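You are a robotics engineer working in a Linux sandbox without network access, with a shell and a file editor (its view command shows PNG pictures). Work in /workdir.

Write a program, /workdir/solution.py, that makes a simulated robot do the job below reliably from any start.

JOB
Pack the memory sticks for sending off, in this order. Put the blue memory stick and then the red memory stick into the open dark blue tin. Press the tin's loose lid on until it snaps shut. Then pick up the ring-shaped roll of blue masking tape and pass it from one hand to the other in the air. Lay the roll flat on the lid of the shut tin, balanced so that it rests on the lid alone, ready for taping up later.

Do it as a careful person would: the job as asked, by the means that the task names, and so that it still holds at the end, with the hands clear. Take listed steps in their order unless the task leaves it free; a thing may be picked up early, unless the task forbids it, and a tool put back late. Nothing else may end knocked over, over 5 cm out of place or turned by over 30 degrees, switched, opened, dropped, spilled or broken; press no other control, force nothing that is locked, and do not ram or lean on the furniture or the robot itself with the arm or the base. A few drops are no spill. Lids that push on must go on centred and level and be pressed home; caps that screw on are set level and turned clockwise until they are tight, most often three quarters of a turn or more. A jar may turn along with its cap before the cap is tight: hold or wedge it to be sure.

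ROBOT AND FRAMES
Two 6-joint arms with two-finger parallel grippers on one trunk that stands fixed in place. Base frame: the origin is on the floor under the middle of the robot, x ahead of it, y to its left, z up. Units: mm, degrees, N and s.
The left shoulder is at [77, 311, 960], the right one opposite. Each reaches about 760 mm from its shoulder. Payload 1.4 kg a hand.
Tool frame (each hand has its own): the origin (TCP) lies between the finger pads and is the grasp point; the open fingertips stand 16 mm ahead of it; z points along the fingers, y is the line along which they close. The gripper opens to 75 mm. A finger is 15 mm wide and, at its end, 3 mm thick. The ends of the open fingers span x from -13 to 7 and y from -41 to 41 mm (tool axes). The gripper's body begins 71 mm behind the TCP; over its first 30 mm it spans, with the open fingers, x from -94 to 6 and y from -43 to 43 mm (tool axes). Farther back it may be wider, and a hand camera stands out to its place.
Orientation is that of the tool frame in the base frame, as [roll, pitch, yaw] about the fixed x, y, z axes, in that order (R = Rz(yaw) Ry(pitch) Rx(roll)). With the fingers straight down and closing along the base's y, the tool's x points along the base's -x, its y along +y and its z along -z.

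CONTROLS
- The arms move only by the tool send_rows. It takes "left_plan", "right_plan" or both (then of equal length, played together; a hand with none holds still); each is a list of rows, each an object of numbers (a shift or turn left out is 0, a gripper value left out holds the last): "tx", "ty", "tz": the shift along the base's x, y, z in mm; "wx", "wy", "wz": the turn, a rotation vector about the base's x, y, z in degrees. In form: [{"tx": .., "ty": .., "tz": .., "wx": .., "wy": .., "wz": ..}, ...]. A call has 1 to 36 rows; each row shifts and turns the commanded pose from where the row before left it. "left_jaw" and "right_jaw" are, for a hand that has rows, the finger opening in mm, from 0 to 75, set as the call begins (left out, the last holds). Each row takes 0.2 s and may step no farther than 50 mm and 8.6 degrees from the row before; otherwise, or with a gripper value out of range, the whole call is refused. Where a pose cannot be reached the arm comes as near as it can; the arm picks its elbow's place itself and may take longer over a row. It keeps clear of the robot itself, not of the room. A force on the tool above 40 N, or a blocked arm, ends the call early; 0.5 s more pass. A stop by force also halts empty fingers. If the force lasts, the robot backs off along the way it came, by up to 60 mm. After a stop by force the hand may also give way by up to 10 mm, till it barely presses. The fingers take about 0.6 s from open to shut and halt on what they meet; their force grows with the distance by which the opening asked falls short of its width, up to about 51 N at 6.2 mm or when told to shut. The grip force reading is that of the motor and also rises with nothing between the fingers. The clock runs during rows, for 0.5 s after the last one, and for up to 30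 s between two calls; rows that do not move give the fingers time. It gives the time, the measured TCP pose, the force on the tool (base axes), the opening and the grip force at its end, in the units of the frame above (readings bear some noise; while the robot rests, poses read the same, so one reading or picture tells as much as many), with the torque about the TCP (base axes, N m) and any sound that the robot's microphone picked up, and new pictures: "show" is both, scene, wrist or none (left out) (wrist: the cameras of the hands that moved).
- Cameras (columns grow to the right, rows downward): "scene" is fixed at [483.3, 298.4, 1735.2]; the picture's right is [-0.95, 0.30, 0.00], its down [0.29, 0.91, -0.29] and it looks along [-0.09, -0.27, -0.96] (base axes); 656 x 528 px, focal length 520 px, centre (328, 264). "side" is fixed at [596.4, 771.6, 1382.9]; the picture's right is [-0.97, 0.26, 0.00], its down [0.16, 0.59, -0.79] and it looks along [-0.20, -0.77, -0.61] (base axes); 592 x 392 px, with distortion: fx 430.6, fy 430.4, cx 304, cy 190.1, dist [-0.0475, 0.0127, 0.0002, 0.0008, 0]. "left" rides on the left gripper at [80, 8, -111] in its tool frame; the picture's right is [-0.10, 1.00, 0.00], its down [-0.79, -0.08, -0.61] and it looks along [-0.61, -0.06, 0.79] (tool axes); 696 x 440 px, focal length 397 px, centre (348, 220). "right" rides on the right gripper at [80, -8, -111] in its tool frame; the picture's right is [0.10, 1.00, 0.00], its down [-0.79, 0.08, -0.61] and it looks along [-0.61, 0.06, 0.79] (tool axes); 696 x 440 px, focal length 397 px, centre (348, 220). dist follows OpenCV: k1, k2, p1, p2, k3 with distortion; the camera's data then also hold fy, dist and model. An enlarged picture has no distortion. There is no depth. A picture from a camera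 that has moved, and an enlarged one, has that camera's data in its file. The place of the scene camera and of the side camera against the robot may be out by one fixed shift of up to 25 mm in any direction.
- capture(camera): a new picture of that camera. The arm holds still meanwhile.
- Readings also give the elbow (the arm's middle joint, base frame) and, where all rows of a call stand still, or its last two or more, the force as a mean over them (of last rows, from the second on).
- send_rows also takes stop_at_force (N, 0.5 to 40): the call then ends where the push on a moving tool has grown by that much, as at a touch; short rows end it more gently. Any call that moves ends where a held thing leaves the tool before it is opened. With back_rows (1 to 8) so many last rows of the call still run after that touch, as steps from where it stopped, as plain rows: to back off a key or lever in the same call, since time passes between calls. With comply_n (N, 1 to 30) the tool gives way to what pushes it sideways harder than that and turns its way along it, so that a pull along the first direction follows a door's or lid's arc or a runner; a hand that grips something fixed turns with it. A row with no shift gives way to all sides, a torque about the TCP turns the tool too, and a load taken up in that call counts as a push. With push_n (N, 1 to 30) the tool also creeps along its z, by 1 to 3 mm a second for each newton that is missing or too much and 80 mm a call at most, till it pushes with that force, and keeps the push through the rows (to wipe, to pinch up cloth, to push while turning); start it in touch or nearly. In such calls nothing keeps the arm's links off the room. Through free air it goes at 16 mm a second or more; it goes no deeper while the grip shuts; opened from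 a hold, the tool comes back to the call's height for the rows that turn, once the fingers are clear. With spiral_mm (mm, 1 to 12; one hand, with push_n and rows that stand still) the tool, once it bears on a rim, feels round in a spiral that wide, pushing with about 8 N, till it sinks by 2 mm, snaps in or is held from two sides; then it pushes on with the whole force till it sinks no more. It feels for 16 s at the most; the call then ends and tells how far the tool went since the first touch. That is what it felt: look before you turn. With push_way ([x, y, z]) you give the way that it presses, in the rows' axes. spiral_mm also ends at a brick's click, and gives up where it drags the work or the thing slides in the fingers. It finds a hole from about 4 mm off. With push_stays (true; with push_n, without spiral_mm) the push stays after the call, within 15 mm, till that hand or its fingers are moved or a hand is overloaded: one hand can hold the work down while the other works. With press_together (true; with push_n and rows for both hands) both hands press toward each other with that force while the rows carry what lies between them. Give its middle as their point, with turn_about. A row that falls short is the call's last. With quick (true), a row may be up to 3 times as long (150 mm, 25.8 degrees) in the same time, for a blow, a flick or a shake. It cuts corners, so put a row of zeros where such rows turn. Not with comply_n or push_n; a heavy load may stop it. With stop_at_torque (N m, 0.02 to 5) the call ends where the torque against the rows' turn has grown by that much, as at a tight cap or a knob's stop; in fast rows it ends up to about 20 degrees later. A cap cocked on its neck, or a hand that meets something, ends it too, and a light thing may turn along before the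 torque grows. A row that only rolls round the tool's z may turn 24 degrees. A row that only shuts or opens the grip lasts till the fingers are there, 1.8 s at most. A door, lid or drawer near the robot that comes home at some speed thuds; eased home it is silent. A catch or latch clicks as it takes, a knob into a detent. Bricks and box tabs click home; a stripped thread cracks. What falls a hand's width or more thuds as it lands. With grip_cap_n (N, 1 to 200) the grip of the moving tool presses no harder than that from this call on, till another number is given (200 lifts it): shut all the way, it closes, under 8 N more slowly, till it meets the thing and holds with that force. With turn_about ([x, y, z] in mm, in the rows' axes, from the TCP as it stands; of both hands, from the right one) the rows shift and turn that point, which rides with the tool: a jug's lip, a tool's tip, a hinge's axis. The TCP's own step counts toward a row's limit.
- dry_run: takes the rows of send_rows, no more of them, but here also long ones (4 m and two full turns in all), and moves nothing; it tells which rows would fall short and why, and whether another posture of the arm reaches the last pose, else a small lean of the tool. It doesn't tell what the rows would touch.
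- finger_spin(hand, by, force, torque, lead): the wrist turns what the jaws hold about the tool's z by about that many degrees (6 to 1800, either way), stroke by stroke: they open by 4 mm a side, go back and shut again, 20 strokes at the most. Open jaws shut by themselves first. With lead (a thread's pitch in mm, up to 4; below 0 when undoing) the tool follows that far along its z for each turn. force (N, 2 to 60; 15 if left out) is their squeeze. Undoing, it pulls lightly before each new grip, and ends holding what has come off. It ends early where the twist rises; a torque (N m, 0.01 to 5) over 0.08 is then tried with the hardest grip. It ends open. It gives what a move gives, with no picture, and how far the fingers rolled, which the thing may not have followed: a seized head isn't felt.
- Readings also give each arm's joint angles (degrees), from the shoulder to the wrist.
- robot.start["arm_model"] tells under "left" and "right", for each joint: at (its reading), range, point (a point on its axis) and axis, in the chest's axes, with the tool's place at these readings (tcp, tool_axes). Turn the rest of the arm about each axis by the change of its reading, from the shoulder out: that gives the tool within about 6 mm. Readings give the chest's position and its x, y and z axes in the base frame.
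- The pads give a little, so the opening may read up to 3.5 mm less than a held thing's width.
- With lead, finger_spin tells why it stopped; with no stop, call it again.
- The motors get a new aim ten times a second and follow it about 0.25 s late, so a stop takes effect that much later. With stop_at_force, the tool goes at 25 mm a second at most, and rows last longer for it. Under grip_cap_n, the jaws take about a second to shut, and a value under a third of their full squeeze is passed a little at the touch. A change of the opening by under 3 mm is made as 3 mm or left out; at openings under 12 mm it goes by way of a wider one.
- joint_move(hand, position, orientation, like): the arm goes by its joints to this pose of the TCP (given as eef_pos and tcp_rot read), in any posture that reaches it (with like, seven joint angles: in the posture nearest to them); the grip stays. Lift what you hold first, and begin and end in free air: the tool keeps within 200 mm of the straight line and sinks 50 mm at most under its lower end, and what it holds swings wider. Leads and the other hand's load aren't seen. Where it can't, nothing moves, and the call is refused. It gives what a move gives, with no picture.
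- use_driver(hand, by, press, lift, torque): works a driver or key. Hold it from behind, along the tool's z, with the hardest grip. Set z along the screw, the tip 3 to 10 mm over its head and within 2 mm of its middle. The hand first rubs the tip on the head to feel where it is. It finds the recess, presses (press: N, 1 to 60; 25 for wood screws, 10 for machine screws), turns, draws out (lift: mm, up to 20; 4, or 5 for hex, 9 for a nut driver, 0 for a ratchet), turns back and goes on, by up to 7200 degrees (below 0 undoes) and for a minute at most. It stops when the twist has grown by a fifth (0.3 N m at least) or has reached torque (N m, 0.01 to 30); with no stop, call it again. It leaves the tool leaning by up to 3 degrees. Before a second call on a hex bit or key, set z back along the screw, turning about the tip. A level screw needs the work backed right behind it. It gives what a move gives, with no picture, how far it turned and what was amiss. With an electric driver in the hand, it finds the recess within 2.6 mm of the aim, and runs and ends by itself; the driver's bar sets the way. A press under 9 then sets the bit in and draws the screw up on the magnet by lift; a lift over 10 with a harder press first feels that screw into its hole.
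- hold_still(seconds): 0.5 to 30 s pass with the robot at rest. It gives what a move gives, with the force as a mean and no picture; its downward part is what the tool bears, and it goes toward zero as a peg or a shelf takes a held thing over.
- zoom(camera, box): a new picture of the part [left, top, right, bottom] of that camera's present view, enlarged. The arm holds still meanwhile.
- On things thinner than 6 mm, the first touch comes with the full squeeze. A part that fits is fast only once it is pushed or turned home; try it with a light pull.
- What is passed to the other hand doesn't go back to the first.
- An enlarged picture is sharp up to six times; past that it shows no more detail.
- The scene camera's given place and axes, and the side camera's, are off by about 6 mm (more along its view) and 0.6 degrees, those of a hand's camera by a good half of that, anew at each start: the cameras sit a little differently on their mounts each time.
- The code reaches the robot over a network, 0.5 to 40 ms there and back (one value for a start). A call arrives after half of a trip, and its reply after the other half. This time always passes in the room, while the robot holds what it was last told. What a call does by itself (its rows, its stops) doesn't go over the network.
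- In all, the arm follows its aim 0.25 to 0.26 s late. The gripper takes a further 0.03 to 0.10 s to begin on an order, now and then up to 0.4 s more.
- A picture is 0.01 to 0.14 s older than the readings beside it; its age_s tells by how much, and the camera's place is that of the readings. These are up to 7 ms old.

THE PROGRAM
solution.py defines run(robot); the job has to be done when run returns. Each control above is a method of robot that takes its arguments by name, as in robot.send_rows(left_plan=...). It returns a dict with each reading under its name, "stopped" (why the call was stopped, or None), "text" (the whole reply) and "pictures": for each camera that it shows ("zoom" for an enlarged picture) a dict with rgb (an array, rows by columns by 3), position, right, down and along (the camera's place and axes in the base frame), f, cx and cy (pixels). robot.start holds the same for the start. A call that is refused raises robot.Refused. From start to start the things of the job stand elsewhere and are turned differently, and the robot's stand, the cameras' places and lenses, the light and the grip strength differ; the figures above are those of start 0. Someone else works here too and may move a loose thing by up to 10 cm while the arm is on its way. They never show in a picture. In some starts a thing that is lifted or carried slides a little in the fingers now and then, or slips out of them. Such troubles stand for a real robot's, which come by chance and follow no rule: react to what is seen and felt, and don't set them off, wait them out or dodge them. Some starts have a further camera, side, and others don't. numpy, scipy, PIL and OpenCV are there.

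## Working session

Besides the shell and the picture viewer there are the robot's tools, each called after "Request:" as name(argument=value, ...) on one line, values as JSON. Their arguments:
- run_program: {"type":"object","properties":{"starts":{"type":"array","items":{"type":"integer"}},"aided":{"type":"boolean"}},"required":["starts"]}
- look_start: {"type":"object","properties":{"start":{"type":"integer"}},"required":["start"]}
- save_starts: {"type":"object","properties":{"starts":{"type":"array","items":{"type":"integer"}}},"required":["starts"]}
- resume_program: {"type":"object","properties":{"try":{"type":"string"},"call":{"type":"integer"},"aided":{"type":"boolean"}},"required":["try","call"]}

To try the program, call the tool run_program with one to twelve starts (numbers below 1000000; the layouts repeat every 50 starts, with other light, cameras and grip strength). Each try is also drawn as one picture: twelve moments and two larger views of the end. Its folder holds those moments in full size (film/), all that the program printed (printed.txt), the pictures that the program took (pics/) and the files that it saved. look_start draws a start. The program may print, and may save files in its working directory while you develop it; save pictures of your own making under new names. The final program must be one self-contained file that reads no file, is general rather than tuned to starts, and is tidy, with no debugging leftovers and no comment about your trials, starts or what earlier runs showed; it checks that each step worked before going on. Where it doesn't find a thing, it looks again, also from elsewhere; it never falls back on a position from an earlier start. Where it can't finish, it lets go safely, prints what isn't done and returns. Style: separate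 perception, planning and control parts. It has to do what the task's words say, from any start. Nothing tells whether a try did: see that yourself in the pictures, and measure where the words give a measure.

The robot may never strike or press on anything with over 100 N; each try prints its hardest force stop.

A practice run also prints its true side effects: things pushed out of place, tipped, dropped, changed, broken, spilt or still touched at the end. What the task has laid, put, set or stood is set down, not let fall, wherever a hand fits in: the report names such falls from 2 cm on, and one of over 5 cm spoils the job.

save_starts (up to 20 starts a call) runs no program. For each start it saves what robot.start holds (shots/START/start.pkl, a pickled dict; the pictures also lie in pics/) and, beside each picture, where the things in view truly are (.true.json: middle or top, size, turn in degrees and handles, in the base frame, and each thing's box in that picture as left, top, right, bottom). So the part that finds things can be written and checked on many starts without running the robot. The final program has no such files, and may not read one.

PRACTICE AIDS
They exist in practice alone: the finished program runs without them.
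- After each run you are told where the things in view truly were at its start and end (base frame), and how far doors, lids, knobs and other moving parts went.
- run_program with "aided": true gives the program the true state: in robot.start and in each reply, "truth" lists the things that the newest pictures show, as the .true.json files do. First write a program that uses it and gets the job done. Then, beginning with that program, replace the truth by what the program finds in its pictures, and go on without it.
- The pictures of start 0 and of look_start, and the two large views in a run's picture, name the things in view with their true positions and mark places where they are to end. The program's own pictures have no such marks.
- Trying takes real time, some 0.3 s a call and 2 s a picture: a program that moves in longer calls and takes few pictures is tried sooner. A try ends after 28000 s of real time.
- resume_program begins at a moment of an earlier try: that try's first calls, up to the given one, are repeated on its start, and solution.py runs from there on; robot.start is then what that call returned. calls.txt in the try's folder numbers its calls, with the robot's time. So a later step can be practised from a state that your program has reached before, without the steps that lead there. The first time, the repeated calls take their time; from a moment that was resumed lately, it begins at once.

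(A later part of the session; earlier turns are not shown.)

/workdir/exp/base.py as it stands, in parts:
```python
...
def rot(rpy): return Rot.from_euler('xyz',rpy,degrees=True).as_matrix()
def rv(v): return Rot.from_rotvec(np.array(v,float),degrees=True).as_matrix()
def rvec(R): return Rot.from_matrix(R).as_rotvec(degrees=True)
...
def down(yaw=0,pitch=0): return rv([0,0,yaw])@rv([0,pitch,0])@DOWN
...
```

Request:
run_program(starts=[0], aided=true)

```text
start 0: the program ran to its end; ended at 38 s after 49 calls; force stops 0; side effects: none; picture: runs/003_start0/film.png
truly, at the start (base frame, mm): memory stick middle [500.0, 98.0, 754.0], turned 0.0 degrees; tin middle [466.0, -1.0, 758.0], turned 84.0 degrees; memory stick middle [510.0, -262.0, 754.0], turned 0.0 degrees; masking tape middle [566.0, 278.0, 762.0], turned -128.0 degrees; tin lid middle [510.0, -180.0, 751.0], turned 0.0 degrees; memory card middle [670.0, 467.0, 772.0], turned -90.0 degrees; memory card middle [670.0, 501.0, 772.0], turned -90.0 degrees; memory card middle [670.0, 433.0, 772.0], turned -90.0 degrees
truly, at the end (base frame, mm): memory stick middle [500.0, 98.0, 754.0], turned 0.0 degrees; tin middle [466.0, -1.0, 758.0], turned 84.0 degrees; memory stick middle [510.0, -262.0, 754.0], turned 0.0 degrees; masking tape middle [566.0, 278.0, 762.0], turned -128.0 degrees; tin lid middle [510.0, -180.0, 751.0], turned 0.0 degrees; field recorder stop key middle [700.0, 246.0, 790.0], slid to -0.0 (shut 0.0, open 2.0); field recorder record key middle [700.0, 278.0, 790.0], slid to -0.0 (shut 0.0, open 2.0); patch lead plug middle [685.0, 0.0, 756.0], turned -112.0 degrees; recorder power switch middle [702.0, 322.0, 792.0], slid to 0.0 (shut 0.0, open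 8.0); memory card middle [670.0, 399.0, 772.0], turned -90.0 degrees; patch lead plug middle [685.0, 110.0, 756.0], turned 112.0 degrees; recorder level wheel middle [720.0, 216.0, 771.0], turned to 135.0 degrees (shut 0.0, open 270.0); memory card middle [670.0, 433.0, 772.0], turned -90.0 degrees; field recorder middle [768.0, 280.0, 769.0], turned -90.0 degrees; card rack middle [670.0, 450.0, 759.0], turned -90.0 degrees; patch lead middle [724.0, 57.0, 753.0]
truly, parts that move: top pedestal drawer slides from 0 (shut) to 455 (open) mm: 0 at the start, 0 to 0 on the way, 0 at the end; recorder level wheel turns from 0 (shut) to 270 (open) degrees: 135 at the start, 135 to 135 on the way, 135 at the end; field recorder stop key slides from 0 (shut) to 2 (open) mm: -0 at the start, -0 to -0 on the way, -0 at the end; field recorder record key slides from 0 (shut) to 2 (open) mm: -0 at the start, -0 to -0 on the way, -0 at the end; recorder power switch slides from 0 (shut) to 8 (open) mm: 0 at the start, 0 to 0 on the way, 0 at the end
7, 819.3] [-179.7, -1.4, 180.0] [6.3, 2.1, -0.4] 15.6
[0, 0, 2] [497.1, -182.0, 819.4] [-179.6, -1.5, -180.0] [2.3, 0.5, -1.3] 16.3
[0, 0, 2] [496.2, -181.8, 820.4] [-179.6, -1.6, 180.0] [-1.6, -0.8, -1.3] 17.1
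[0, 0, 2] [495.9, -181.8, 821.7] [-179.6, -1.7, 180.0] [-0.9, -0.1, -1.1] 17.8
[0, 0, -2] [496.7, -181.7, 821.7] [-179.6, -1.5, 180.0] [4.6, 0.9, -0.3] 18.5
[0, 0, -2] [496.8, -181.6, 821.4] [-179.6, -1.5, -179.9] [1.9, 0.7, -0.6] 19.2
[0, 0, -2] [497.9, -181.5, 821.4] [-179.7, -1.3, -180.0] [7.7, 2.2, 0.2] 20.0
go right [456  -1 830] err [26.5  1.5  8.5] [ 3.67 -6.3   0.52] F [-3.3, -2.4, -1.1] None 21.9
go right [456  -1 830] err [  0.1  -6.4 -23.8] [-0.19  0.12 -0.2 ] F [7.3, 5.2, -4.6] None 22.8
go right [456  -1 830] err [13.6  4.1 -3.8] [  5.49  -1.68 -83.83] F [-7.8, -5.2, -1.9] None 23.8
go right [456  -1 830] err [10.9  5.2 -3.8] [  5.42  -3.32 -74.27] F [-6.3, -4.6, -2.3] None 24.7
go right [500  98 800] err [-36.1 -95.3  23.7] [  4.77  -3.05 -78.31] F [-8.8, -6.8, -2.2] None 25.5
go right [500  98 800] err [-44.1 -98.8  16.1] [  2.41  -2.87 -76.8 ] F [-6.6, -5.1, -2.9] None 26.2
go right [450 -60 900] err [ -4.5  19.2 -34.8] [-0.83  0.55  6.4 ] F [7.6, 4.6, -0.9] None 27.4
go right [450 -60 900] err [ -7.6  -1.  -11.3] [-0.62  1.19  1.71] F [6.6, 5.4, 0.3] None 28.3
clock: 30.0
left_eef_pos: [265.9, 459.3, 957.8]
left_tcp_rot: [179.3, -0.1, -179.7]
left_contact_force: [0.6, 0.1, -0.4]
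left_mean force: [0.12, 0.13, 0.03]
left_moment: [0.0, 0.02, 0.0]
left_opening: 74.9
left_gripper_force: 0.1
left_joint angles: [-32.2, 5.2, 0.0, 104.2, 70.2, 90.6, -31.9]
left_elbow: [96.9, 323.0, 1222.8]
right_eef_pos: [439.4, -62.3, 889.8]
right_tcp_rot: [-179.2, -1.8, -178.4]
right_contact_force: [5.3, 2.5, -0.2]
right_mean force: [5.0, 3.31, -0.64]
right_moment: [0.14, -0.28, 0.06]
right_opening: 0.0
right_gripper_force: 36.8
right_joint angles: [29.4, 57.8, 0.0, 39.6, 84.5, 89.9, 27.8]
right_elbow: [271.9, -181.1, 1101.1]
right joints allow a turn about the tool's z of: [90.0, -10.0]
chest position: [0.1, 0.1, 960.0]
chest axes: [[1.0, 0.0, 0.0], [0.0, 1.0, 0.0], [0.0, 0.0, 1.0]]
go left [450 250 900] err [-0.7  1.6 -0.7] [ 0.7  -0.28  0.38] F [1.0, 0.3, 1.5] None 33.8
go left [450 250 900] err [-0.8 -0.7  0.3] [ 0.    0.14 -0.24] F [-5.5, -0.9, -1.3] None 34.5
go right [450 -60 900] err [-9.5 -2.8 -5.4] [ -0.64  -0.33 -72.2 ] F [-5.0, -2.3, -2.3] None 35.6
go right [450 -60 900] err [-12.6  -6.3  -1.6] [-3.2   0.41 -0.21] F [7.4, 5.4, -0.7] None 38.4
```

```bash
cd /workdir; ls runs/003_start0 runs/003_start0/pics; cat runs/003_start0/calls.txt | cut -c1-250 | tail -28; tail -n +2 runs/003_start0/printed.txt | head -75 | cut -c1-330
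```

```text
runs/003_start0:
calls.txt
film
film.png
log.pkl
pics
printed.txt
solution.py

runs/003_start0/pics:
000_left.json
000_left.png
000_right.json
000_right.png
000_scene.json
000_scene.png
000_side.json
000_side.png
004_right.json
004_right.png
005_zoom.json
005_zoom.png
006_zoom.json
006_zoom.png
035_right.json
035_right.png
038_right.json
038_right.png
039_zoom.json
039_zoom.png
042_right.json
042_right.png
043_zoom.json
043_zoom.png
048_right.json
048_right.png
052_left.json
052_left.png
055_left.json
055_left.png
22 15.6 s send_rows
23 16.3 s send_rows
24 17.1 s send_rows
25 17.8 s send_rows
26 18.5 s send_rows
27 19.2 s send_rows
28 20.0 s send_rows
29 21.9 s send_rows
30 22.8 s send_rows
31 22.8 s capture
32 23.8 s send_rows
33 24.7 s send_rows
34 24.7 s capture
35 24.7 s zoom
36 25.5 s send_rows
37 26.2 s send_rows
38 26.2 s capture
39 26.2 s zoom
40 27.4 s send_rows
41 28.3 s send_rows
42 30.0 s send_rows
43 30.0 s capture
44 33.8 s send_rows
45 34.5 s send_rows
46 34.5 s capture
47 35.6 s send_rows
48 38.4 s send_rows
49 38.4 s capture
go right [ 500 -180  830] err [0.6 2.2 4.8] [ 0.3 -0.6 -0.1] F [-8.1, -1.2, 0.4] None 2.4
go right [ 500 -180  830] err [-0.3  0.4  0.5] [-0.  -0.   0.2] F [-0.7, -0.5, -0.4] None 3.1
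go right [ 500 -180  830] err [-0.1  0.2  0.3] [-0.   0.1  0.1] F [-11.3, -2.9, -0.7] None 3.8
clock: 3.8
left_eef_pos: [265.9, 459.3, 957.8]
left_tcp_rot: [179.3, -0.1, -179.7]
left_contact_force: [0.0, -0.1, 0.1]
left_moment: [0.03, 0.01, 0.01]
left_opening: 74.9
left_gripper_force: 0.0
left_joint angles: [-32.2, 5.2, 0.0, 104.2, 70.2, 90.6, -31.9]
left_elbow: [96.9, 323.0, 1222.8]
right_eef_pos: [499.9, -179.8, 830.3]
right_tcp_rot: [-180.0, -0.1, -179.9]
right_contact_force: [-11.3, -2.9, -0.7]
right_moment: [0.07, -0.04, 0.01]
right_opening: 74.9
right_gripper_force: 0.1
right_joint angles: [14.0, 59.7, 0.0, 49.1, 71.3, 90.0, 13.8]
right_elbow: [301.0, -240.0, 1093.1]
right joints allow a turn about the tool's z of: [100.0, -130.0]
chest position: [0.1, 0.1, 960.0]
chest axes: [[1.0, 0.0, 0.0], [0.0, 1.0, 0.0], [0.0, 0.0, 1.0]]
taken dict_keys(['stopped', 'text', 'taken', 'truth', 'pictures'])
2.20 times; it has an f, cx and cy of its own {'position': array([ 419.9, -187.4,  941.9]), 'right': array([-0.1 ,  0.99, -0.  ]), 'down': array([0.79, 0.08, 0.61]), 'along': array([ 0.61,  0.06, -0.79]), 'f': 874.4, 'cx': 343.6, 'cy': 264.0, 'age_s': 0.032, 'rgb': (440, 696, 3)}
[1, 0, 0] [501.5, -179.8, 829.6] [-180.0, 0.0, -179.9] [1.3, 1.6, -0.3] 4.7
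[1, 0, 0] [501.8, -180.2, 829.4] [-180.0, -0.1, -179.9] [-7.9, -1.6, -0.8] 5.4
[1, 0, 0] [503.9, -180.1, 828.6] [-180.0, 0.0, -179.9] [5.2, 1.9, 0.6] 6.2
[1, 0, 0] [503.4, -180.2, 828.5] [180.0, -0.2, -180.0] [-6.4, -2.0, -0.6] 6.9
[-1, 0, 0] [503.9, -180.2, 828.2] [-180.0, 0.0, 180.0] [1.0, 1.8, 1.4] 7.6
[-1, 0, 0] [500.8, -181.5, 824.7] [-179.8, -0.7, -180.0] [9.3, 2.8, 0.8] 8.3
[-1, 0, 0] [500.5, -181.4, 824.5] [-179.8, -0.8, 180.0] [3.6, 1.8, 0.4] 9.1
[-1, 0, 0] [497.5, -181.8, 820.4] [-179.7, -1.4, 180.0] [7.2, 2.0, 1.0] 9.8
[0, 1, 0] [497.3, -181.3, 820.2] [-179.7, -1.4, -179.9] [4.3, 0.8, -0.6] 10.5
[0, 1, 0] [497.4, -180.8, 820.2] [-179.7, -1.4, -179.9] [5.2, 1.2, 0.1] 11.2
[0, 1, 0] [497.3, -180.6, 820.2] [-179.7, -1.4, -179.9] [5.2, 1.0, -1.8] 12.0
[0, 1, 0] [497.3, -180.1, 820.4] [-179.7, -1.4, -179.8] [1.4, 1.2, -0.9] 12.7
[0, -1, 0] [497.3, -180.0, 820.4] [-179.7, -1.4, -179.8] [-2.0, 0.4, -2.0] 13.4
[0, -1, 0] [498.0, -180.9, 820.8] [-179.7, -1.3, -179.9] [5.0, 1.1, -0.1] 14.2
[0, -1, 0] [498.0, -181.2, 820.7] [-179.7, -1.3, -179.9] [3.5, 0.7, -0.4] 14.9
[0, -1, 0] [497.5, -181.7, 819.3] [-179.7, -1.4, 180.0] [6.3, 2.1, -0.4] 15.6
[0, 0, 2] [497.1, -182.0, 819.4] [-179.6, -1.5, -180.0] [2.3, 0.5, -1.3] 16.3
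[0, 0, 2] [496.2, -181.8, 820.4] [-179.6, -1.6, 180.0] [-1.6, -0.8, -1.3] 17.1
[0, 0, 2] [495.9, -181.8, 821.7] [-179.6, -1.7, 180.0] [-0.9, -0.1, -1.1] 17.8
[0, 0, -2] [496.7, -181.7, 821.7] [-179.6, -1.5, 180.0] [4.6, 0.9, -0.3] 18.5
[0, 0, -2] [496.8, -181.6, 821.4] [-179.6, -1.5, -179.9] [1.9, 0.7, -0.6] 19.2
[0, 0, -2] [497.9, -181.5, 821.4] [-179.7, -1.3, -180.0] [7.7, 2.2, 0.2] 20.0
go right [456  -1 830] err [26.5  1.5  8.5] [ 3.67 -6.3   0.52] F [-3.3, -2.4, -1.1] None 21.9
go right [456  -1 830] err [  0.1  -6.4 -23.8] [-0.19  0.12 -0.2 ] F [7.3, 5.2, -4.6] None 22.8
go right [456  -1 830] err [13.6  4.1 -3.8] [  5.49  -1.68 -83.83] F [-7.8, -5.2, -1.9] None 23.8
go right [456  -1 830] err [10.9  5.2 -3.8] [  5.42  -3.32 -74.27] F [-6.3, -4.6, -2.3] None 24.7
go right [500  98 800] err [-36.1 -95.3  23.7] [  4.77  -3.05 -78.31] F [-8.8, -6.8, -2.2] None 25.5
go right [500  98 800] err [-44.1 -98.8  16.1] [  2.41  -2.87 -76.8 ] F [-6.6, -5.1, -2.9] None 26.2
go right [450 -60 900] err [ -4.5  19.2 -34.8] [-0.83  0.55  6.4 ] F [7.6, 4.6, -0.9] None 27.4
go right [450 -60 900] err [ -7.6  -1.  -11.3] [-0.62  1.19  1.71] F [6.6, 5.4, 0.3] None 28.3
clock: 30.0
left_eef_pos: [265.9, 459.3, 957.8]
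left_tcp_rot: [179.3, -0.1, -179.7]
left_contact_force: [0.6, 0.1, -0.4]
left_mean force: [0.12, 0.13, 0.03]
left_moment: [0.0, 0.02, 0.0]
left_opening: 74.9
left_gripper_force: 0.1
left_joint angles: [-32.2, 5.2, 0.0, 104.2, 70.2, 90.6, -31.9]
left_elbow: [96.9, 323.0, 1222.8]
right_eef_pos: [439.4, -62.3, 889.8]
right_tcp_rot: [-179.2, -1.8, -178.4]
right_contact_force: [5.3, 2.5, -0.2]
right_mean force: [5.0, 3.31, -0.64]
right_moment: [0.14, -0.28, 0.06]
right_opening: 0.0
right_gripper_force: 36.8
right_joint angles: [29.4, 57.8, 0.0, 39.6, 84.5, 89.9, 27.8]
right_elbow: [271.9, -181.1, 1101.1]
right joints allow a turn about the tool's z of: [90.0, -10.0]
```

View /workdir/runs/003_start0/film.png

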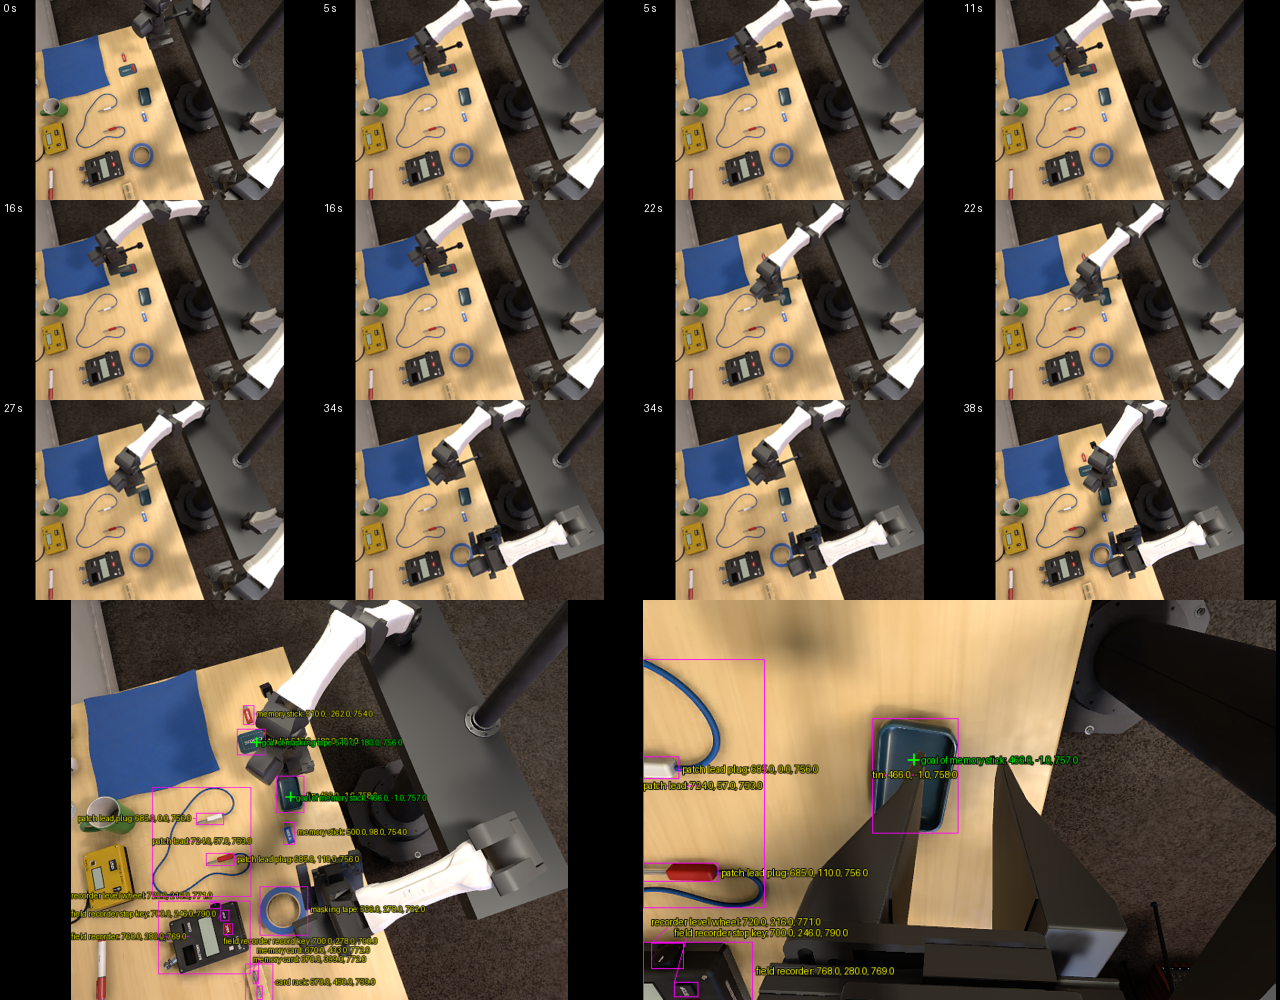

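```bash
cd /workdir; python3 - <<'E'
import pickle
L=pickle.load(open('runs/003_start0/log.pkl','rb'))
for i in (29,30,32,33,36,40,47,48):
    d=L[i]
    print(i,[l for l in d['text'].split('\n') if not l.startswith(('left','chest'))], [k for k in d if not k.startswith(('left','right','chest'))])
print(L[4]['truth'])
import cv2,numpy as np
ims=[cv2.imread(f'runs/003_start0/pics/{n}.png') for n in ['004_right','005_zoom','035_right','048_right','052_left','055_left']]
cv2.imwrite('pics/a.png',np.vstack([np.hstack(ims[i:i+2]) for i in (0,2,4)]))
E
```

```text
29 ['clock: 21.9', 'right_eef_pos: [482.5, 0.5, 838.5]', 'right_tcp_rot: [175.7, 5.9, 174.3]', 'right_contact_force: [-3.3, -2.4, -1.1]', 'right_moment: [0.38, -0.6, 0.07]', 'right_opening: 74.9', 'right_gripper_force: 0.0', 'right_joint angles: [32.5, 74.4, 0.0, 17.9, 80.3, 90.3, 38.0]', 'right_elbow: [291.0, -152.8, 1030.9]', 'right hand out of reach, approached as far as the arm can: row 7 (row 7: joint 4 at its end (1 is at the shoulder); short by 13.0 mm and 0.0 degrees)', "right joints allow a turn about the tool's z of: [80.0, 0.0]"] ['stopped', 'text', 'clock', 'truth', 'tag', 'pictures']
30 ['clock: 22.8', 'right_eef_pos: [456.1, -7.4, 806.2]', 'right_tcp_rot: [-179.8, -0.1, 173.8]', 'right_contact_force: [7.3, 5.2, -4.6]', 'right_moment: [0.37, -0.58, 0.04]', 'right_opening: 74.9', 'right_gripper_force: 0.1', 'right_joint angles: [33.2, 74.9, 0.0, 25.0, 80.3, 90.1, 39.4]', 'right_elbow: [290.2, -149.1, 1028.9]', 'right hand out of reach, approached as far as the arm can: row 2 (row 2: joint 4 at its end (1 is at the shoulder); short by 5.0 mm and 2.0 degrees)', "right joints allow a turn about the tool's z of: [80.0, 0.0]"] ['stopped', 'text', 'clock', 'truth', 'tag', 'pictures']
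32 ['clock: 23.8', 'right_eef_pos: [469.6, 3.1, 826.2]', 'right_tcp_rot: [177.3, 4.5, -180.0]', 'right_contact_force: [-7.8, -5.2, -1.9]', 'right_moment: [0.64, -0.94, -0.02]', 'right_opening: 74.9', 'right_gripper_force: 0.1', 'right_joint angles: [33.8, 73.7, 0.0, 22.1, 78.9, 90.3, 33.7]', 'right_elbow: [287.1, -148.0, 1034.0]', 'right hand out of reach, approached as far as the arm can: row 2 (row 2: joint 4 at its end (1 is at the shoulder); short by 3.0 mm and 7.0 degrees)', "right joints allow a turn about the tool's z of: [80.0, 0.0]"] ['stopped', 'text', 'clock', 'truth', 'tag', 'pictures']
33 ['clock: 24.7', 'right_eef_pos: [466.9, 4.2, 826.2]', 'right_tcp_rot: [178.8, 5.8, -170.4]', 'right_contact_force: [-6.3, -4.6, -2.3]', 'right_moment: [0.71, -0.93, -0.02]', 'right_opening: 74.9', 'right_gripper_force: 0.1', 'right_joint angles: [35.1, 74.0, 0.0, 21.4, 78.9, 91.4, 25.4]', 'right_elbow: [284.2, -143.2, 1033.0]', 'right hand out of reach, approached as far as the arm can: row 2 (row 2: joint 4 at its end (1 is at the shoulder); short by 2.0 mm and 3.0 degrees)', "right joints allow a turn about the tool's z of: [90.0, -10.0]"] ['stopped', 'text', 'clock', 'truth', 'tag', 'pictures']
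36 ['clock: 25.5', 'right_eef_pos: [463.9, 2.7, 823.7]', 'right_tcp_rot: [179.4, 5.2, -168.4]', 'right_contact_force: [-8.8, -6.8, -2.2]', 'right_moment: [0.65, -0.94, -0.08]', 'right_opening: 74.9', 'right_gripper_force: 0.1', 'right_joint angles: [35.4, 74.0, 0.0, 22.0, 79.0, 91.6, 23.7]', 'right_elbow: [283.1, -140.9, 1033.0]', 'right hand out of reach, approached as far as the arm can: row 1 (row 1: joint 4 at its end (1 is at the shoulder); short by 8.0 mm and 5.0 degrees)', "right joints allow a turn about the tool's z of: [90.0, -10.0]"] ['stopped', 'text', 'clock', 'truth', 'tag', 'pictures']
40 ['clock: 27.4', 'right_eef_pos: [445.5, -40.8, 865.2]', 'right_tcp_rot: [-179.2, -0.6, -173.6]', 'right_contact_force: [7.6, 4.6, -0.9]', 'right_moment: [0.23, -0.52, 0.05]', 'right_opening: 74.9', 'right_gripper_force: 0.1', 'right_joint angles: [31.8, 63.8, 0.0, 33.5, 83.5, 90.4, 25.4]', 'right_elbow: [278.1, -165.0, 1076.9]', 'right hand out of reach, approached as far as the arm can: row 3 (row 3: joint 4 at its end (1 is at the shoulder); short by 17.0 mm and 2.0 degrees)', "right joints allow a turn about the tool's z of: [90.0, -10.0]"] ['stopped', 'text', 'clock', 'truth', 'tag', 'pictures']
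47 ['clock: 35.6', 'right_eef_pos: [440.5, -62.8, 894.6]', 'right_tcp_rot: [-179.4, -0.3, -162.2]', 'right_contact_force: [-5.0, -2.3, -2.3]', 'right_moment: [0.21, -0.36, -0.11]', 'right_opening: 29.9', 'right_gripper_force: 0.0', 'right_joint angles: [30.8, 57.6, 0.0, 38.5, 84.3, 90.5, 13.1]', 'right_elbow: [269.1, -175.0, 1101.2]', 'right hand out of reach, approached as far as the arm can: row 3 (row 3: joint 4 at its end (1 is at the shoulder); short by 3.0 mm and 3.0 degrees)', "right joints allow a turn about the tool's z of: [100.0, -130.0]"] ['stopped', 'text', 'clock', 'truth', 'tag', 'pictures']
48 ['clock: 38.4', 'right_eef_pos: [437.4, -66.3, 898.4]', 'right_tcp_rot: [179.6, -3.2, -90.2]', 'right_contact_force: [7.4, 5.4, -0.7]', 'right_moment: [0.0, 0.04, -0.08]', 'right_opening: 29.9', 'right_gripper_force: 0.1', 'right_joint angles: [37.1, 51.4, 0.0, 49.9, 81.0, 92.3, -52.6]', 'right_elbow: [240.0, -163.0, 1125.0]', "right joints allow a turn about the tool's z of: [180.0, -60.0]"] ['stopped', 'text', 'clock', 'truth', 'tag', 'pictures']
[{'name': 'memory stick', 'centre': [500.0, 98.0, 754.0], 'size': [18.0, 8.0, 56.0], 'yaw': 0.0, 'tilt': 90, 'foot_top_z': [750.0, 758.0]}, {'name': 'tin', 'centre': [466.0, -1.0, 758.0], 'size': [94.0, 59.0, 17.0], 'yaw': 84.0, 'tilt': 0, 'foot_top_z': [750.0, 767.0]}, {'name': 'memory stick', 'centre': [510.0, -262.0, 754.0], 'size': [18.0, 8.0, 56.0], 'yaw': 0.0, 'tilt': 90, 'foot_top_z': [750.0, 758.0]}, {'name': 'masking tape', 'centre': [566.0, 278.0, 762.0], 'size': [112.0, 112.0, 25.0], 'yaw': -128.0, 'tilt': 0, 'foot_top_z': [750.0, 775.0]}, {'name': 'tin lid', 'centre': [510.0, -180.0, 751.0], 'size': [96.0, 61.0, 3.0], 'yaw': 0.0, 'tilt': 0, 'foot_top_z': [750.0, 753.0]}, {'name': 'patch lead plug', 'centre': [685.0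, 0.0, 756.0], 'size': [13.0, 13.0, 70.0], 'yaw': -112.0, 'tilt': 90, 'foot_top_z': [750.0, 763.0]}, {'name': 'microfibre cloth', 'centre': [786.0, -284.0, 753.0], 'corners': [[948.0, -129.0, 754.0], [625.0, -127.0, 753.0], [616.0, -450.0, 753.0], [940.0, -452.0, 753.0]], 'top_z': 755.0, 'own_corners': [[616.0, -450.0, 753.0], [940.0, -452.0, 753.0], [948.0, -129.0, 754.0], [625.0, -127.0, 753.0]], 'lies_open': 1.0}, {'name': 'patch lead', 'centre': [724.0, 57.0, 753.0], 'corners': [[839.0, 147.0, 752.0], [621.0, 149.0, 752.0], [632.0, -69.0, 752.0], [772.0, -17.0, 752.0]], 'top_z': 756.0}, {'name': 'patch lead plug', 'centre': [685.0, 110.0, 756.0], 'size': [13.0, 13.0, 70.0], 'yaw': 112.0, 'tilt': 90, 'foot_top_z': [750.0, 763.0]}, {'name': 'top pedestal drawer', 'centre': [623.0, -120.0, 503.0], 'handles': [[382.0, -120.0, 516.0]], 'moves': 'slides', 'axis': [-1.0, 0.0, 0.0], 'now': 0.0, 'shut_open': [0.0, 455.0]}, {'name': 'mug', 'centre': [920.0, -65.0, 797.0], 'size': [116.0, 78.0, 95.0], 'yaw': 10.0, 'tilt': 0, 'foot_top_z': [750.0, 845.0], 'handles': [[973.0, -56.0, 805.0]]}, {'name': 'memory card', 'centre': [670.0, 467.0, 772.0], 'size': [24.0, 2.0, 32.0], 'yaw': -90.0, 'tilt': 0, 'foot_top_z': [756.0, 788.0]}, {'name': 'memory card', 'centre': [670.0, 501.0, 772.0], 'size': [24.0, 2.0, 32.0], 'yaw': -90.0, 'tilt': 0, 'foot_top_z': [756.0, 788.0]}, {'name': 'memory card', 'centre': [670.0, 433.0, 772.0], 'size': [24.0, 2.0, 32.0], 'yaw': -90.0, 'tilt': 0, 'foot_top_z': [756.0, 788.0]}]
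```

View /workdir/pics/a.png

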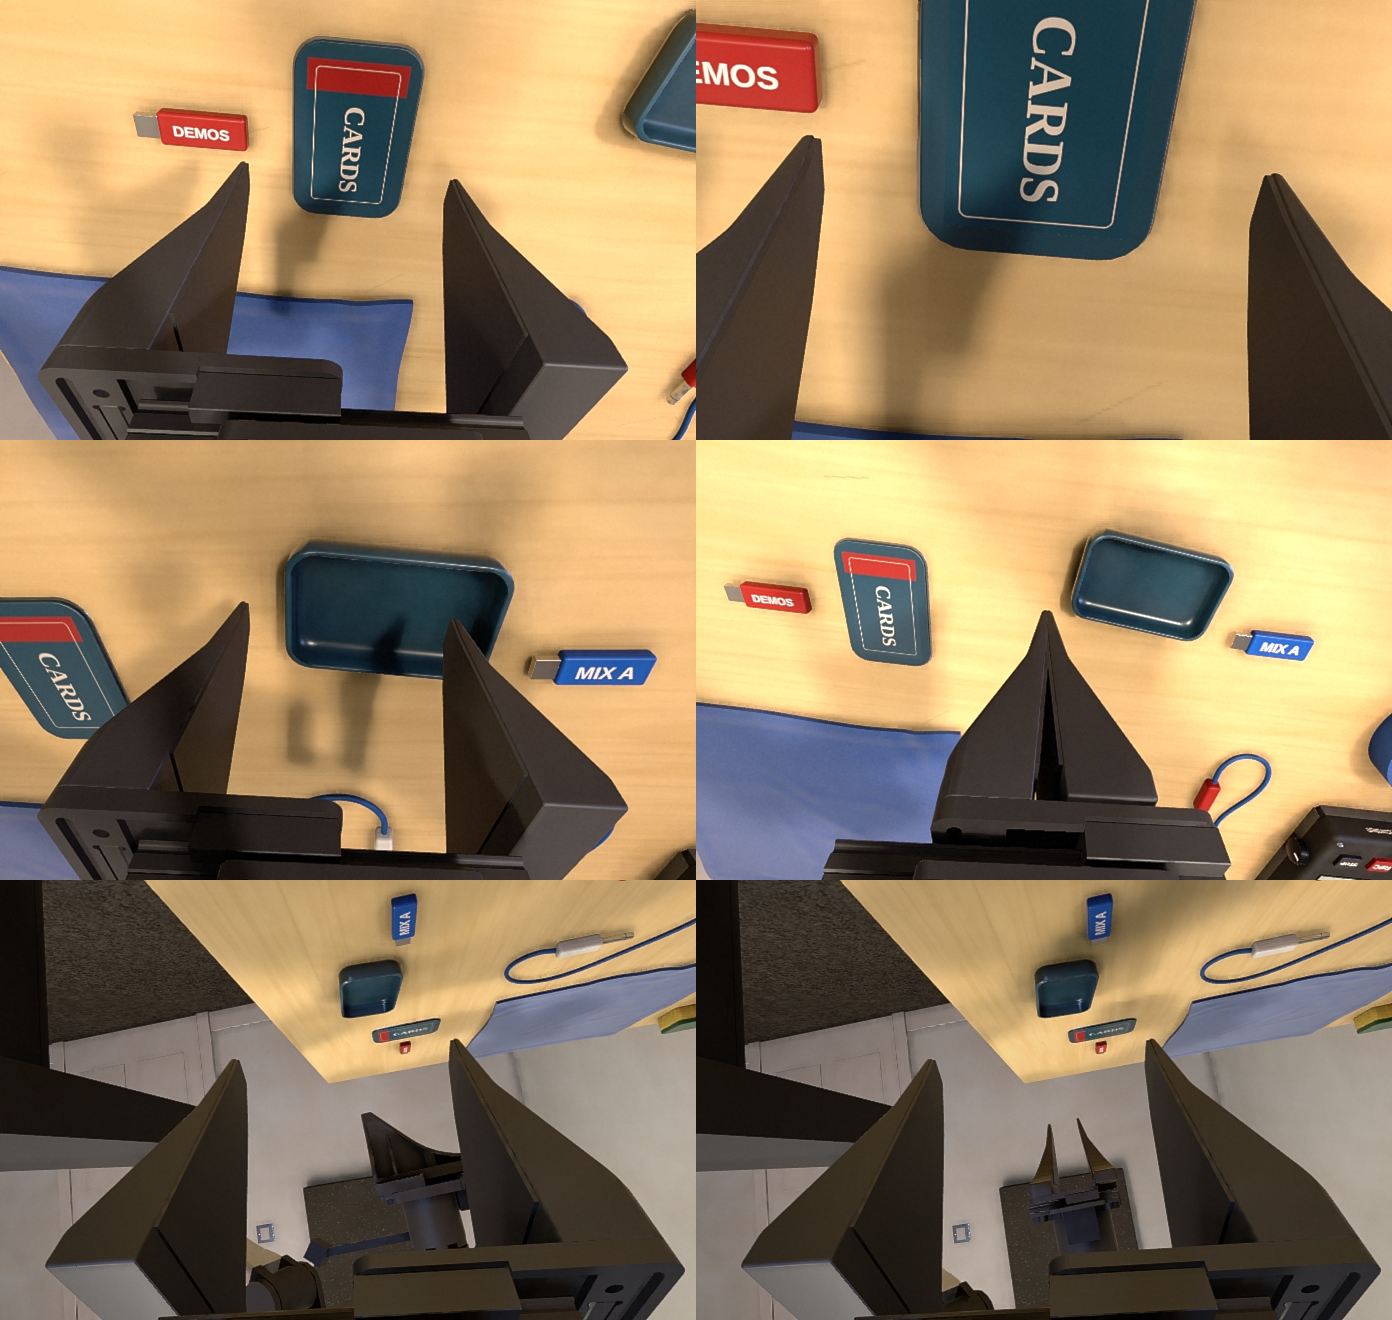

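```bash
cd /workdir; cat > exp/kin.py <<'E'
class Kin:
    def __init__(s,model,chest):
        P=np.array(model['point'])+chest; A=np.array(model['axis']); at=model['at']
        tcp=np.array(model['tcp'])+chest; R=np.array(model['tool_axes']).T
        s.base=P[0][:2]; s.sign=A[0][2]
        s.r0=np.linalg.norm(P[1][:2]-s.base); s.z0=P[1][2]
        s.upper=np.linalg.norm(P[3]-P[1]); s.fore=np.linalg.norm(P[4]-P[3])
        s.crook=at[3]-np.degrees(np.arccos((P[3]-P[1])@(P[4]-P[3])/s.upper/s.fore))
        W=P[5]+A[5]*((P[4]-P[5])@A[5])
        s.link=np.linalg.norm(W-P[4]); s.off=R.T@(W-tcp)
        s.lim=np.array(model['range'])[[0,1,3,4,5,6]]
        s.mirror=s.sign
    def fk(s,q):
        h=s.sign*q[0]; H=rv([0,0,h])
        def d(a): a=np.radians(a); return np.array([np.sin(a),0,np.cos(a)])
        W=np.array([s.r0,0,s.z0])+s.upper*d(q[1])+s.fore*d(q[1]+q[2]-s.crook)+s.link*d(q[1]+q[2]+q[3])
        R=H@rv([0,q[1]+q[2]+q[3],0])@rv([s.sign*(q[4]-90),0,0])@rv([0,0,s.sign*q[5]])
        return H@W+[*s.base,0]-R@s.off,R
    def ik(s,p,R):
        W=np.array(p)+R@s.off-[*s.base,0]
        h=np.degrees(np.arctan2(W[1],W[0])); 
        a,b,c=Rot.from_matrix(rv([0,0,-h])@R).as_euler('YXZ',degrees=True)
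        a%=360
        r=np.hypot(W[0],W[1])-s.r0-s.link*np.sin(np.radians(a)); z=W[2]-s.z0-s.link*np.cos(np.radians(a))
        cb=(r*r+z*z-s.upper**2-s.fore**2)/(2*s.upper*s.fore)
        if abs(cb)>1: return None
        e=np.arccos(cb); q2=np.degrees(np.arctan2(r,z)-np.arctan2(s.fore*np.sin(e),s.upper+s.fore*np.cos(e)))
        q3=np.degrees(e)+s.crook
        return np.array([s.sign*h,q2,q3,a-q2-q3,90+s.sign*b,s.sign*c])
J6=[0,1,3,4,5,6]
E
cat > t1.py <<'E'
exec(open('exp/base.py').read()); exec(open('exp/kin.py').read())
L=pickle.load(open('runs/003_start0/log.pkl','rb'))
s=L[0]
for h in ('left','right'):
    K=Kin(s['arm_model'][h],np.array(s['chest position'])); print(K.__dict__)
    for i in (0,1,29,45,48):
        d=L[i]; q=np.array(d[h+'_joint angles'])[J6]
        p,R=K.fk(q); print(h,i,q,K.ik(d[h+'_eef_pos'],rot(d[h+'_tcp_rot']))-q,p-d[h+'_eef_pos'],rvec(R@rot(d[h+'_tcp_rot']).T))
h='right'
pc=np.array(s[h+'_eef_pos']);Rc=rot(s[h+'_tcp_rot'])
for i in (1,2,3):
    pc=pc+np.array([500,-180,830])-L[i-1][h+'_eef_pos']; Rc=down()@rot(L[i-1][h+'_tcp_rot']).T@Rc
    q=K.ik(L[i][h+'_eef_pos'],rot(L[i][h+'_tcp_rot']))
    print(K.ik(pc,Rc),K.ik(pc,Rc)-q, K.ik(pc,Rc)-np.array(L[i][h+'_joint angles'])[J6])
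for i,d in enumerate(([1,0,0],[1,0,0],[1,0,0],[1,0,0],[-1,0,0],[-1,0,0],[-1,0,0],[-1,0,0],[0,1,0],[0,1,0],[0,1,0],[0,1,0],[0,-1,0],[0,-1,0],[0,-1,0],[0,-1,0],[0,0,2],[0,0,2],[0,0,2],[0,0,-2],[0,0,-2],[0,0,-2])):
    pc=pc+d; e=L[7+i]; q=np.array(e[h+'_joint angles'])[J6]
    print(d,q,K.ik(pc,Rc)-q,e[h+'_contact_force'],e[h+'_moment'])
E
python3 t1.py
```

```text
{'base': array([ 60.1, 300.1]), 'sign': np.float64(-1.0), 'r0': np.float64(19.94918544703017), 'z0': np.float64(960.0), 'upper': np.float64(264.00564387906564), 'fore': np.float64(252.22898326718922), 'crook': np.float64(13.764417395644983), 'link': np.float64(74.01029467251608), 'off': array([ -44.  ,   -0.02, -166.25]), 'lim': array([[-148.,  173.],
       [ -88.,  118.],
       [   2.,  175.],
       [ -88.,   88.],
       [   2.,  178.],
       [-118.,  118.]]), 'mirror': np.float64(-1.0)}
left 0 [-32.2   5.2 104.2  70.2  90.6 -31.9] [ 0.02  0.06 -0.02  0.08  0.05  0.02] [0.22 0.1  0.09] [ 0.02 -0.12  0.  ]
left 1 [-32.2   5.2 104.2  70.2  90.6 -31.9] [ 0.02  0.06 -0.02  0.08  0.05  0.02] [0.22 0.1  0.09] [ 0.02 -0.12  0.  ]
left 29 [-32.2   5.2 104.2  70.2  90.6 -31.9] [ 0.    0.07 -0.03  0.08  0.05  0.  ] [ 0.22 -0.    0.09] [ 0.02 -0.12  0.  ]
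left 45 [ -5.2  30.7  87.8  67.   45.3 -97.7] [-0.02  0.    0.04  0.03 -0.03 -0.  ] [ 0.31 -0.06  0.16] [ 0.03 -0.07 -0.02]
left 48 [ -5.2  30.8  87.8  67.   45.3 -97.7] [-0.05 -0.05 -0.05  0.11 -0.02 -0.04] [ 0.01 -0.27 -0.58] [ 0.02  0.03 -0.02]
{'base': array([  60.1, -299.9]), 'sign': np.float64(1.0), 'r0': np.float64(20.000249998437507), 'z0': np.float64(960.0), 'upper': np.float64(264.0467004149076), 'fore': np.float64(252.1527513234785), 'crook': np.float64(13.751618341617103), 'link': np.float64(73.97487048000762), 'off': array([ -43.95,    0.02, -166.3 ]), 'lim': array([[-148.,  173.],
       [ -88.,  118.],
       [   2.,  175.],
       [ -88.,   88.],
       [   2.,  178.],
       [-118.,  118.]]), 'mirror': np.float64(1.0)}
right 0 [28.2 10.9 86.8 82.  89.6 28.1] [ 0.   -0.07  0.03 -0.07  0.05  0.  ] [-0.17  0.05 -0.16] [-0.01  0.12  0.  ]
right 1 [14.1 58.7 49.9 70.7 89.8 14.2] [-0.01 -0.    0.08 -0.03  0.06 -0.01] [0.16 0.28 0.32] [ 0.07 -0.03 -0.  ]
right 29 [32.5 74.4 17.9 80.3 90.3 38. ] [ 0.01  0.43 -0.95  0.62 -0.04 -0.02] [ 0.47  0.02 -0.31] [ 0.03 -0.11 -0.04]
right 45 [29.4 57.8 39.6 84.5 89.9 27.8] [-0.03  0.04 -0.11  0.14 -0.03 -0.04] [ 0.12  0.23 -0.22] [ 0.   -0.07 -0.01]
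right 48 [ 37.1  51.4  49.9  81.   92.3 -52.6] [ 0.04 -0.14  0.17 -0.07  0.   -0.  ] [ 0.35 -0.11 -0.36] [-0.02  0.03 -0.04]
[13.92 59.48 49.69 70.83 90.   13.92] [-0.17  0.78 -0.29  0.16  0.14 -0.27] [-0.18  0.78 -0.21  0.13  0.2  -0.28]
[13.75 60.28 49.36 71.01 90.15 13.65] [-0.24  0.88 -0.36  0.13  0.15 -0.14] [-0.25  0.78 -0.14  0.01  0.15 -0.15]
[13.68 60.36 49.33 70.97 90.15 13.78] [-0.27  0.75 -0.06 -0.13  0.17 -0.07] [-0.32  0.66  0.23 -0.33  0.15 -0.02]
[1, 0, 0] [13.9 60.1 48.7 71.3 90.  13.8] [-0.25  0.63 -0.07  0.    0.15 -0.05] [1.3, 1.6, -0.3] [0.0, 0.0, -0.07]
[1, 0, 0] [13.9 60.4 48.2 71.6 90.  13.8] [-0.28  0.7  -0.28  0.04  0.15 -0.07] [-7.9, -1.6, -0.8] [0.02, -0.05, -0.03]
[1, 0, 0] [13.8 61.  47.1 71.9 90.  13.7] [-0.2   0.47  0.09  0.09  0.15  0.  ] [5.2, 1.9, 0.6] [0.02, 0.02, -0.06]
[1, 0, 0] [13.8 61.  47.1 72.  90.  13.8] [-0.23  0.86 -0.65  0.34  0.15 -0.13] [-6.4, -2.0, -0.6] [0.03, -0.02, -0.02]
[-1, 0, 0] [13.8 61.1 47.  71.9 90.  13.8] [-0.2   0.37  0.19  0.09  0.15 -0.1 ] [1.0, 1.8, 1.4] [0.03, 0.01, -0.04]
[-1, 0, 0] [13.8 61.1 47.9 71.7 90.  13.8] [-0.18 -0.    0.02 -0.06  0.15 -0.07] [9.3, 2.8, 0.8] [0.01, 0.05, -0.09]
[-1, 0, 0] [13.8 61.1 47.9 71.7 90.  13.8] [-0.15 -0.37  0.73 -0.4   0.15 -0.05] [3.6, 1.8, 0.4] [0.0, 0.03, -0.04]
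[-1, 0, 0] [13.8 61.2 49.  71.3 90.  13.8] [-0.12 -0.84  0.33 -0.33  0.15 -0.02] [7.2, 2.0, 1.0] [0.03, 0.03, -0.02]
[0, 1, 0] [13.9 61.2 49.  71.3 90.  13.8] [-0.11 -0.75  0.16 -0.25  0.15  0.09] [4.3, 0.8, -0.6] [0.01, 0.04, 0.02]
[0, 1, 0] [13.9 61.2 49.  71.3 90.  13.8] [ 0.   -0.66 -0.02 -0.17  0.14  0.2 ] [5.2, 1.2, 0.1] [0.07, 0.02, 0.0]
[0, 1, 0] [13.9 61.2 49.  71.3 90.  13.8] [ 0.11 -0.57 -0.19 -0.09  0.14  0.31] [5.2, 1.0, -1.8] [0.02, 0.02, 0.0]
[0, 1, 0] [14.  61.1 49.  71.3 90.  13.8] [ 0.12 -0.38 -0.36 -0.    0.14  0.43] [1.4, 1.2, -0.9] [0.01, 0.05, -0.01]
[0, -1, 0] [14.  61.1 49.  71.3 90.  13.8] [ 0.01 -0.47 -0.19 -0.09  0.14  0.31] [-2.0, 0.4, -2.0] [0.02, 0.03, 0.01]
[0, -1, 0] [13.9 61.1 48.9 71.3 90.  13.8] [ 0.   -0.56  0.08 -0.17  0.14  0.2 ] [5.0, 1.1, -0.1] [0.0, 0.06, 0.0]
[0, -1, 0] [13.9 61.1 48.9 71.3 90.  13.8] [-0.11 -0.65  0.26 -0.25  0.15  0.09] [3.5, 0.7, -0.4] [-0.01, 0.02, -0.02]
[0, -1, 0] [13.8 61.1 49.2 71.1 90.  13.8] [-0.12 -0.74  0.13 -0.13  0.15 -0.02] [6.3, 2.1, -0.4] [0.03, 0.01, 0.0]
[0, 0, 2] [13.8 61.1 49.2 71.2 90.  13.8] [-0.12 -0.81 -0.19  0.16  0.15 -0.02] [2.3, 0.5, -1.3] [0.02, 0.0, 0.0]
[0, 0, 2] [13.8 61.  49.3 71.4 90.  13.8] [-0.12 -0.78 -0.61  0.35  0.15 -0.02] [-1.6, -0.8, -1.3] [0.02, -0.08, -0.02]
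[0, 0, 2] [13.8 60.9 49.1 71.7 90.  13.8] [-0.12 -0.75 -0.74  0.44  0.15 -0.02] [-0.9, -0.1, -1.1] [0.05, -0.02, -0.03]
[0, 0, -2] [13.8 61.  49.  71.6 90.  13.8] [-0.12 -0.78 -0.31  0.15  0.15 -0.02] [4.6, 0.9, -0.3] [0.04, 0.02, -0.02]
[0, 0, -2] [13.9 61.  49.  71.5 90.  13.8] [-0.22 -0.71  0.01 -0.14  0.15 -0.02] [1.9, 0.7, -0.6] [0.02, 0.05, -0.01]
[0, 0, -2] [13.8 61.  49.  71.3 90.  13.8] [-0.12 -0.64  0.33 -0.33  0.15 -0.02] [7.7, 2.2, 0.2] [-0.03, 0.08, -0.01]
```

```bash
cd /workdir; cat > t2.py <<'E'
exec(open('exp/base.py').read()); exec(open('exp/kin.py').read())
import json,glob
def truth(i):
    th={}
    for f in glob.glob(f'shots/{i}/pics/*.true.json'):
        for t in json.load(open(f))['things']:
            n=t['name']
            if n=='memory stick': n='blue' if t['centre'][1]>0 else 'red'
            th[n]=t
    return th
s=pickle.load(open('shots/0/start.pkl','rb'))
K={h:Kin(s['arm_model'][h],np.array(s['chest position'])) for h in ('left','right')}
def ok(h,p,R,el=32):
    for dz in (0,35):
        q=K[h].ik(np.array(p)+[0,0,dz],R)
        if q is None or q[2]<el or (q<K[h].lim[:,0]+4).any() or (q>K[h].lim[:,1]-4).any(): return False
    return True
def minp(h,c,yaw,z,off=0):
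    out=[]
    for y in (yaw,yaw+180):
        y=(y+180)%360-180
        u=np.array([np.cos(np.radians(y)),np.sin(np.radians(y))])
        for th in range(-20,61,5):
            p=np.array([*(np.array(c[:2])-off*u),z])
            R=down(y,-th); 
            if ok(h,p-R[:,2]*14,R): out.append((y,th))
    r={}
    for y,t in out: r.setdefault(int(y),[]).append(t)
    return ' '.join(f'{y}:{min(t)}..{max(t)}' for y,t in r.items()) or '-'
if __name__=='__main__':
  for i in range(30):
    T=truth(i)
    print(i,'lid',minp('right',T['tin lid']['centre'],0,752),'| tinR',minp('right',T['tin']['centre'],T['tin']['yaw'],767),'| tinL',minp('left',T['tin']['centre'],T['tin']['yaw'],767),'| blueL',minp('left',T['blue']['centre'],0,752),'R',minp('right',T['blue']['centre'],0,752),'side',minp('right',T['blue']['centre'],90,752))
E
python3 t2.py
```

```text
0 lid 0:0..60 | tinR 84:5..60 | tinL 84:-20..-10 -96:5..60 | blueL 0:5..60 R 0:35..60 side 90:35..60
1 lid 0:10..60 | tinR 75:30..60 | tinL - | blueL 0:15..60 R 0:45..60 side 90:55..60
2 lid 0:0..60 | tinR 42:10..60 | tinL - | blueL 0:5..60 R 0:35..60 side 90:35..60
3 lid 0:0..60 | tinR 48:10..60 | tinL - | blueL 0:0..60 R 0:45..60 side 90:45..60
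4 lid 0:10..60 | tinR 77:5..60 | tinL 77:-20..5 -103:15..60 | blueL 0:15..60 R 0:45..60 side 90:55..60
5 lid 0:0..60 | tinR -23:5..60 | tinL -23:25..60 | blueL 0:0..60 R 0:45..60 side 90:45..60
6 lid 0:-5..60 | tinR -58:-20..55 122:-20..45 | tinL -58:20..60 | blueL 0:10..60 R 0:25..60 side 90:25..60
7 lid 0:-10..60 | tinR 81:-20..60 | tinL -99:10..60 | blueL 0:-10..60 R 0:25..60 side 90:25..60
8 lid 0:-10..60 | tinR 95:10..60 -85:-20..0 | tinL -85:20..60 | blueL 0:-10..60 R 0:25..60 side 90:25..60
9 lid 0:-5..60 | tinR 47:-20..60 | tinL - | blueL 0:10..60 R 0:25..60 side 90:25..60
10 lid 0:10..60 | tinR 75:0..60 | tinL -105:60..60 | blueL 0:20..60 R 0:35..60 side 90:45..60
11 lid 0:0..60 | tinR 11:15..60 | tinL 11:15..60 | blueL 0:5..60 R 0:35..60 side 90:35..60
12 lid 0:-10..60 | tinR -75:-20..-5 105:25..60 | tinL -75:5..60 | blueL 0:-10..60 R 0:35..60 side 90:35..60
13 lid 0:-5..60 | tinR 2:5..60 | tinL 2:50..60 | blueL 0:10..60 R 0:25..60 side 90:25..60
14 lid 0:-10..60 | tinR -1:15..60 | tinL -1:10..60 | blueL 0:-10..60 R 0:25..60 side 90:25..60
15 lid 0:0..60 | tinR 88:10..60 | tinL -92:5..60 | blueL 0:5..60 R 0:35..60 side 90:35..60
16 lid 0:-5..60 | tinR -58:-20..60 122:-20..35 | tinL -58:35..60 | blueL 0:10..60 R 0:25..60 side 90:25..60
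17 lid 0:10..60 | tinR 70:35..60 | tinL - | blueL 0:15..60 R 0:45..60 side 90:55..60
18 lid 0:15..60 | tinR -18:50..60 | tinL -18:20..60 | blueL 0:10..60 R 0:60..60 side -
19 lid 0:-10..60 | tinR 13:-10..60 | tinL -167:-20..-15 13:-20..60 | blueL 0:-10..60 R 0:25..60 side 90:25..60
20 lid 0:-10..60 | tinR 54:5..60 | tinL - | blueL 0:-10..60 R 0:35..60 side 90:35..60
21 lid 0:0..60 | tinR 119:-20..60 -61:-20..40 | tinL -61:10..60 | blueL 0:5..60 R 0:35..60 side 90:35..60
22 lid 0:0..60 | tinR 39:-5..60 | tinL -141:-20..35 39:-20..60 | blueL 0:5..60 R 0:35..60 side 90:35..60
23 lid 0:0..60 | tinR -2:10..60 | tinL -2:5..60 | blueL 0:0..60 R 0:45..60 side 90:45..60
24 lid 0:0..60 | tinR -17:10..60 | tinL -17:20..60 | blueL 0:5..60 R 0:35..60 side 90:35..60
25 lid 0:0..60 | tinR - | tinL -64:30..60 | blueL 0:5..60 R 0:35..60 side 90:35..60
26 lid 0:-15..60 | tinR -70:-20..25 110:-20..60 | tinL -70:10..60 | blueL 0:-5..60 R 0:10..60 side 90:10..60
27 lid 0:0..60 | tinR - | tinL -61:10..60 | blueL 0:0..60 R 0:45..60 side 90:45..60
28 lid 0:-5..60 | tinR 28:5..60 | tinL - | blueL 0:10..60 R 0:25..60 side 90:25..60
29 lid 0:-10..60 | tinR 4:-15..60 | tinL 4:5..60 | blueL 0:-10..60 R 0:35..60 side 90:35..60
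```

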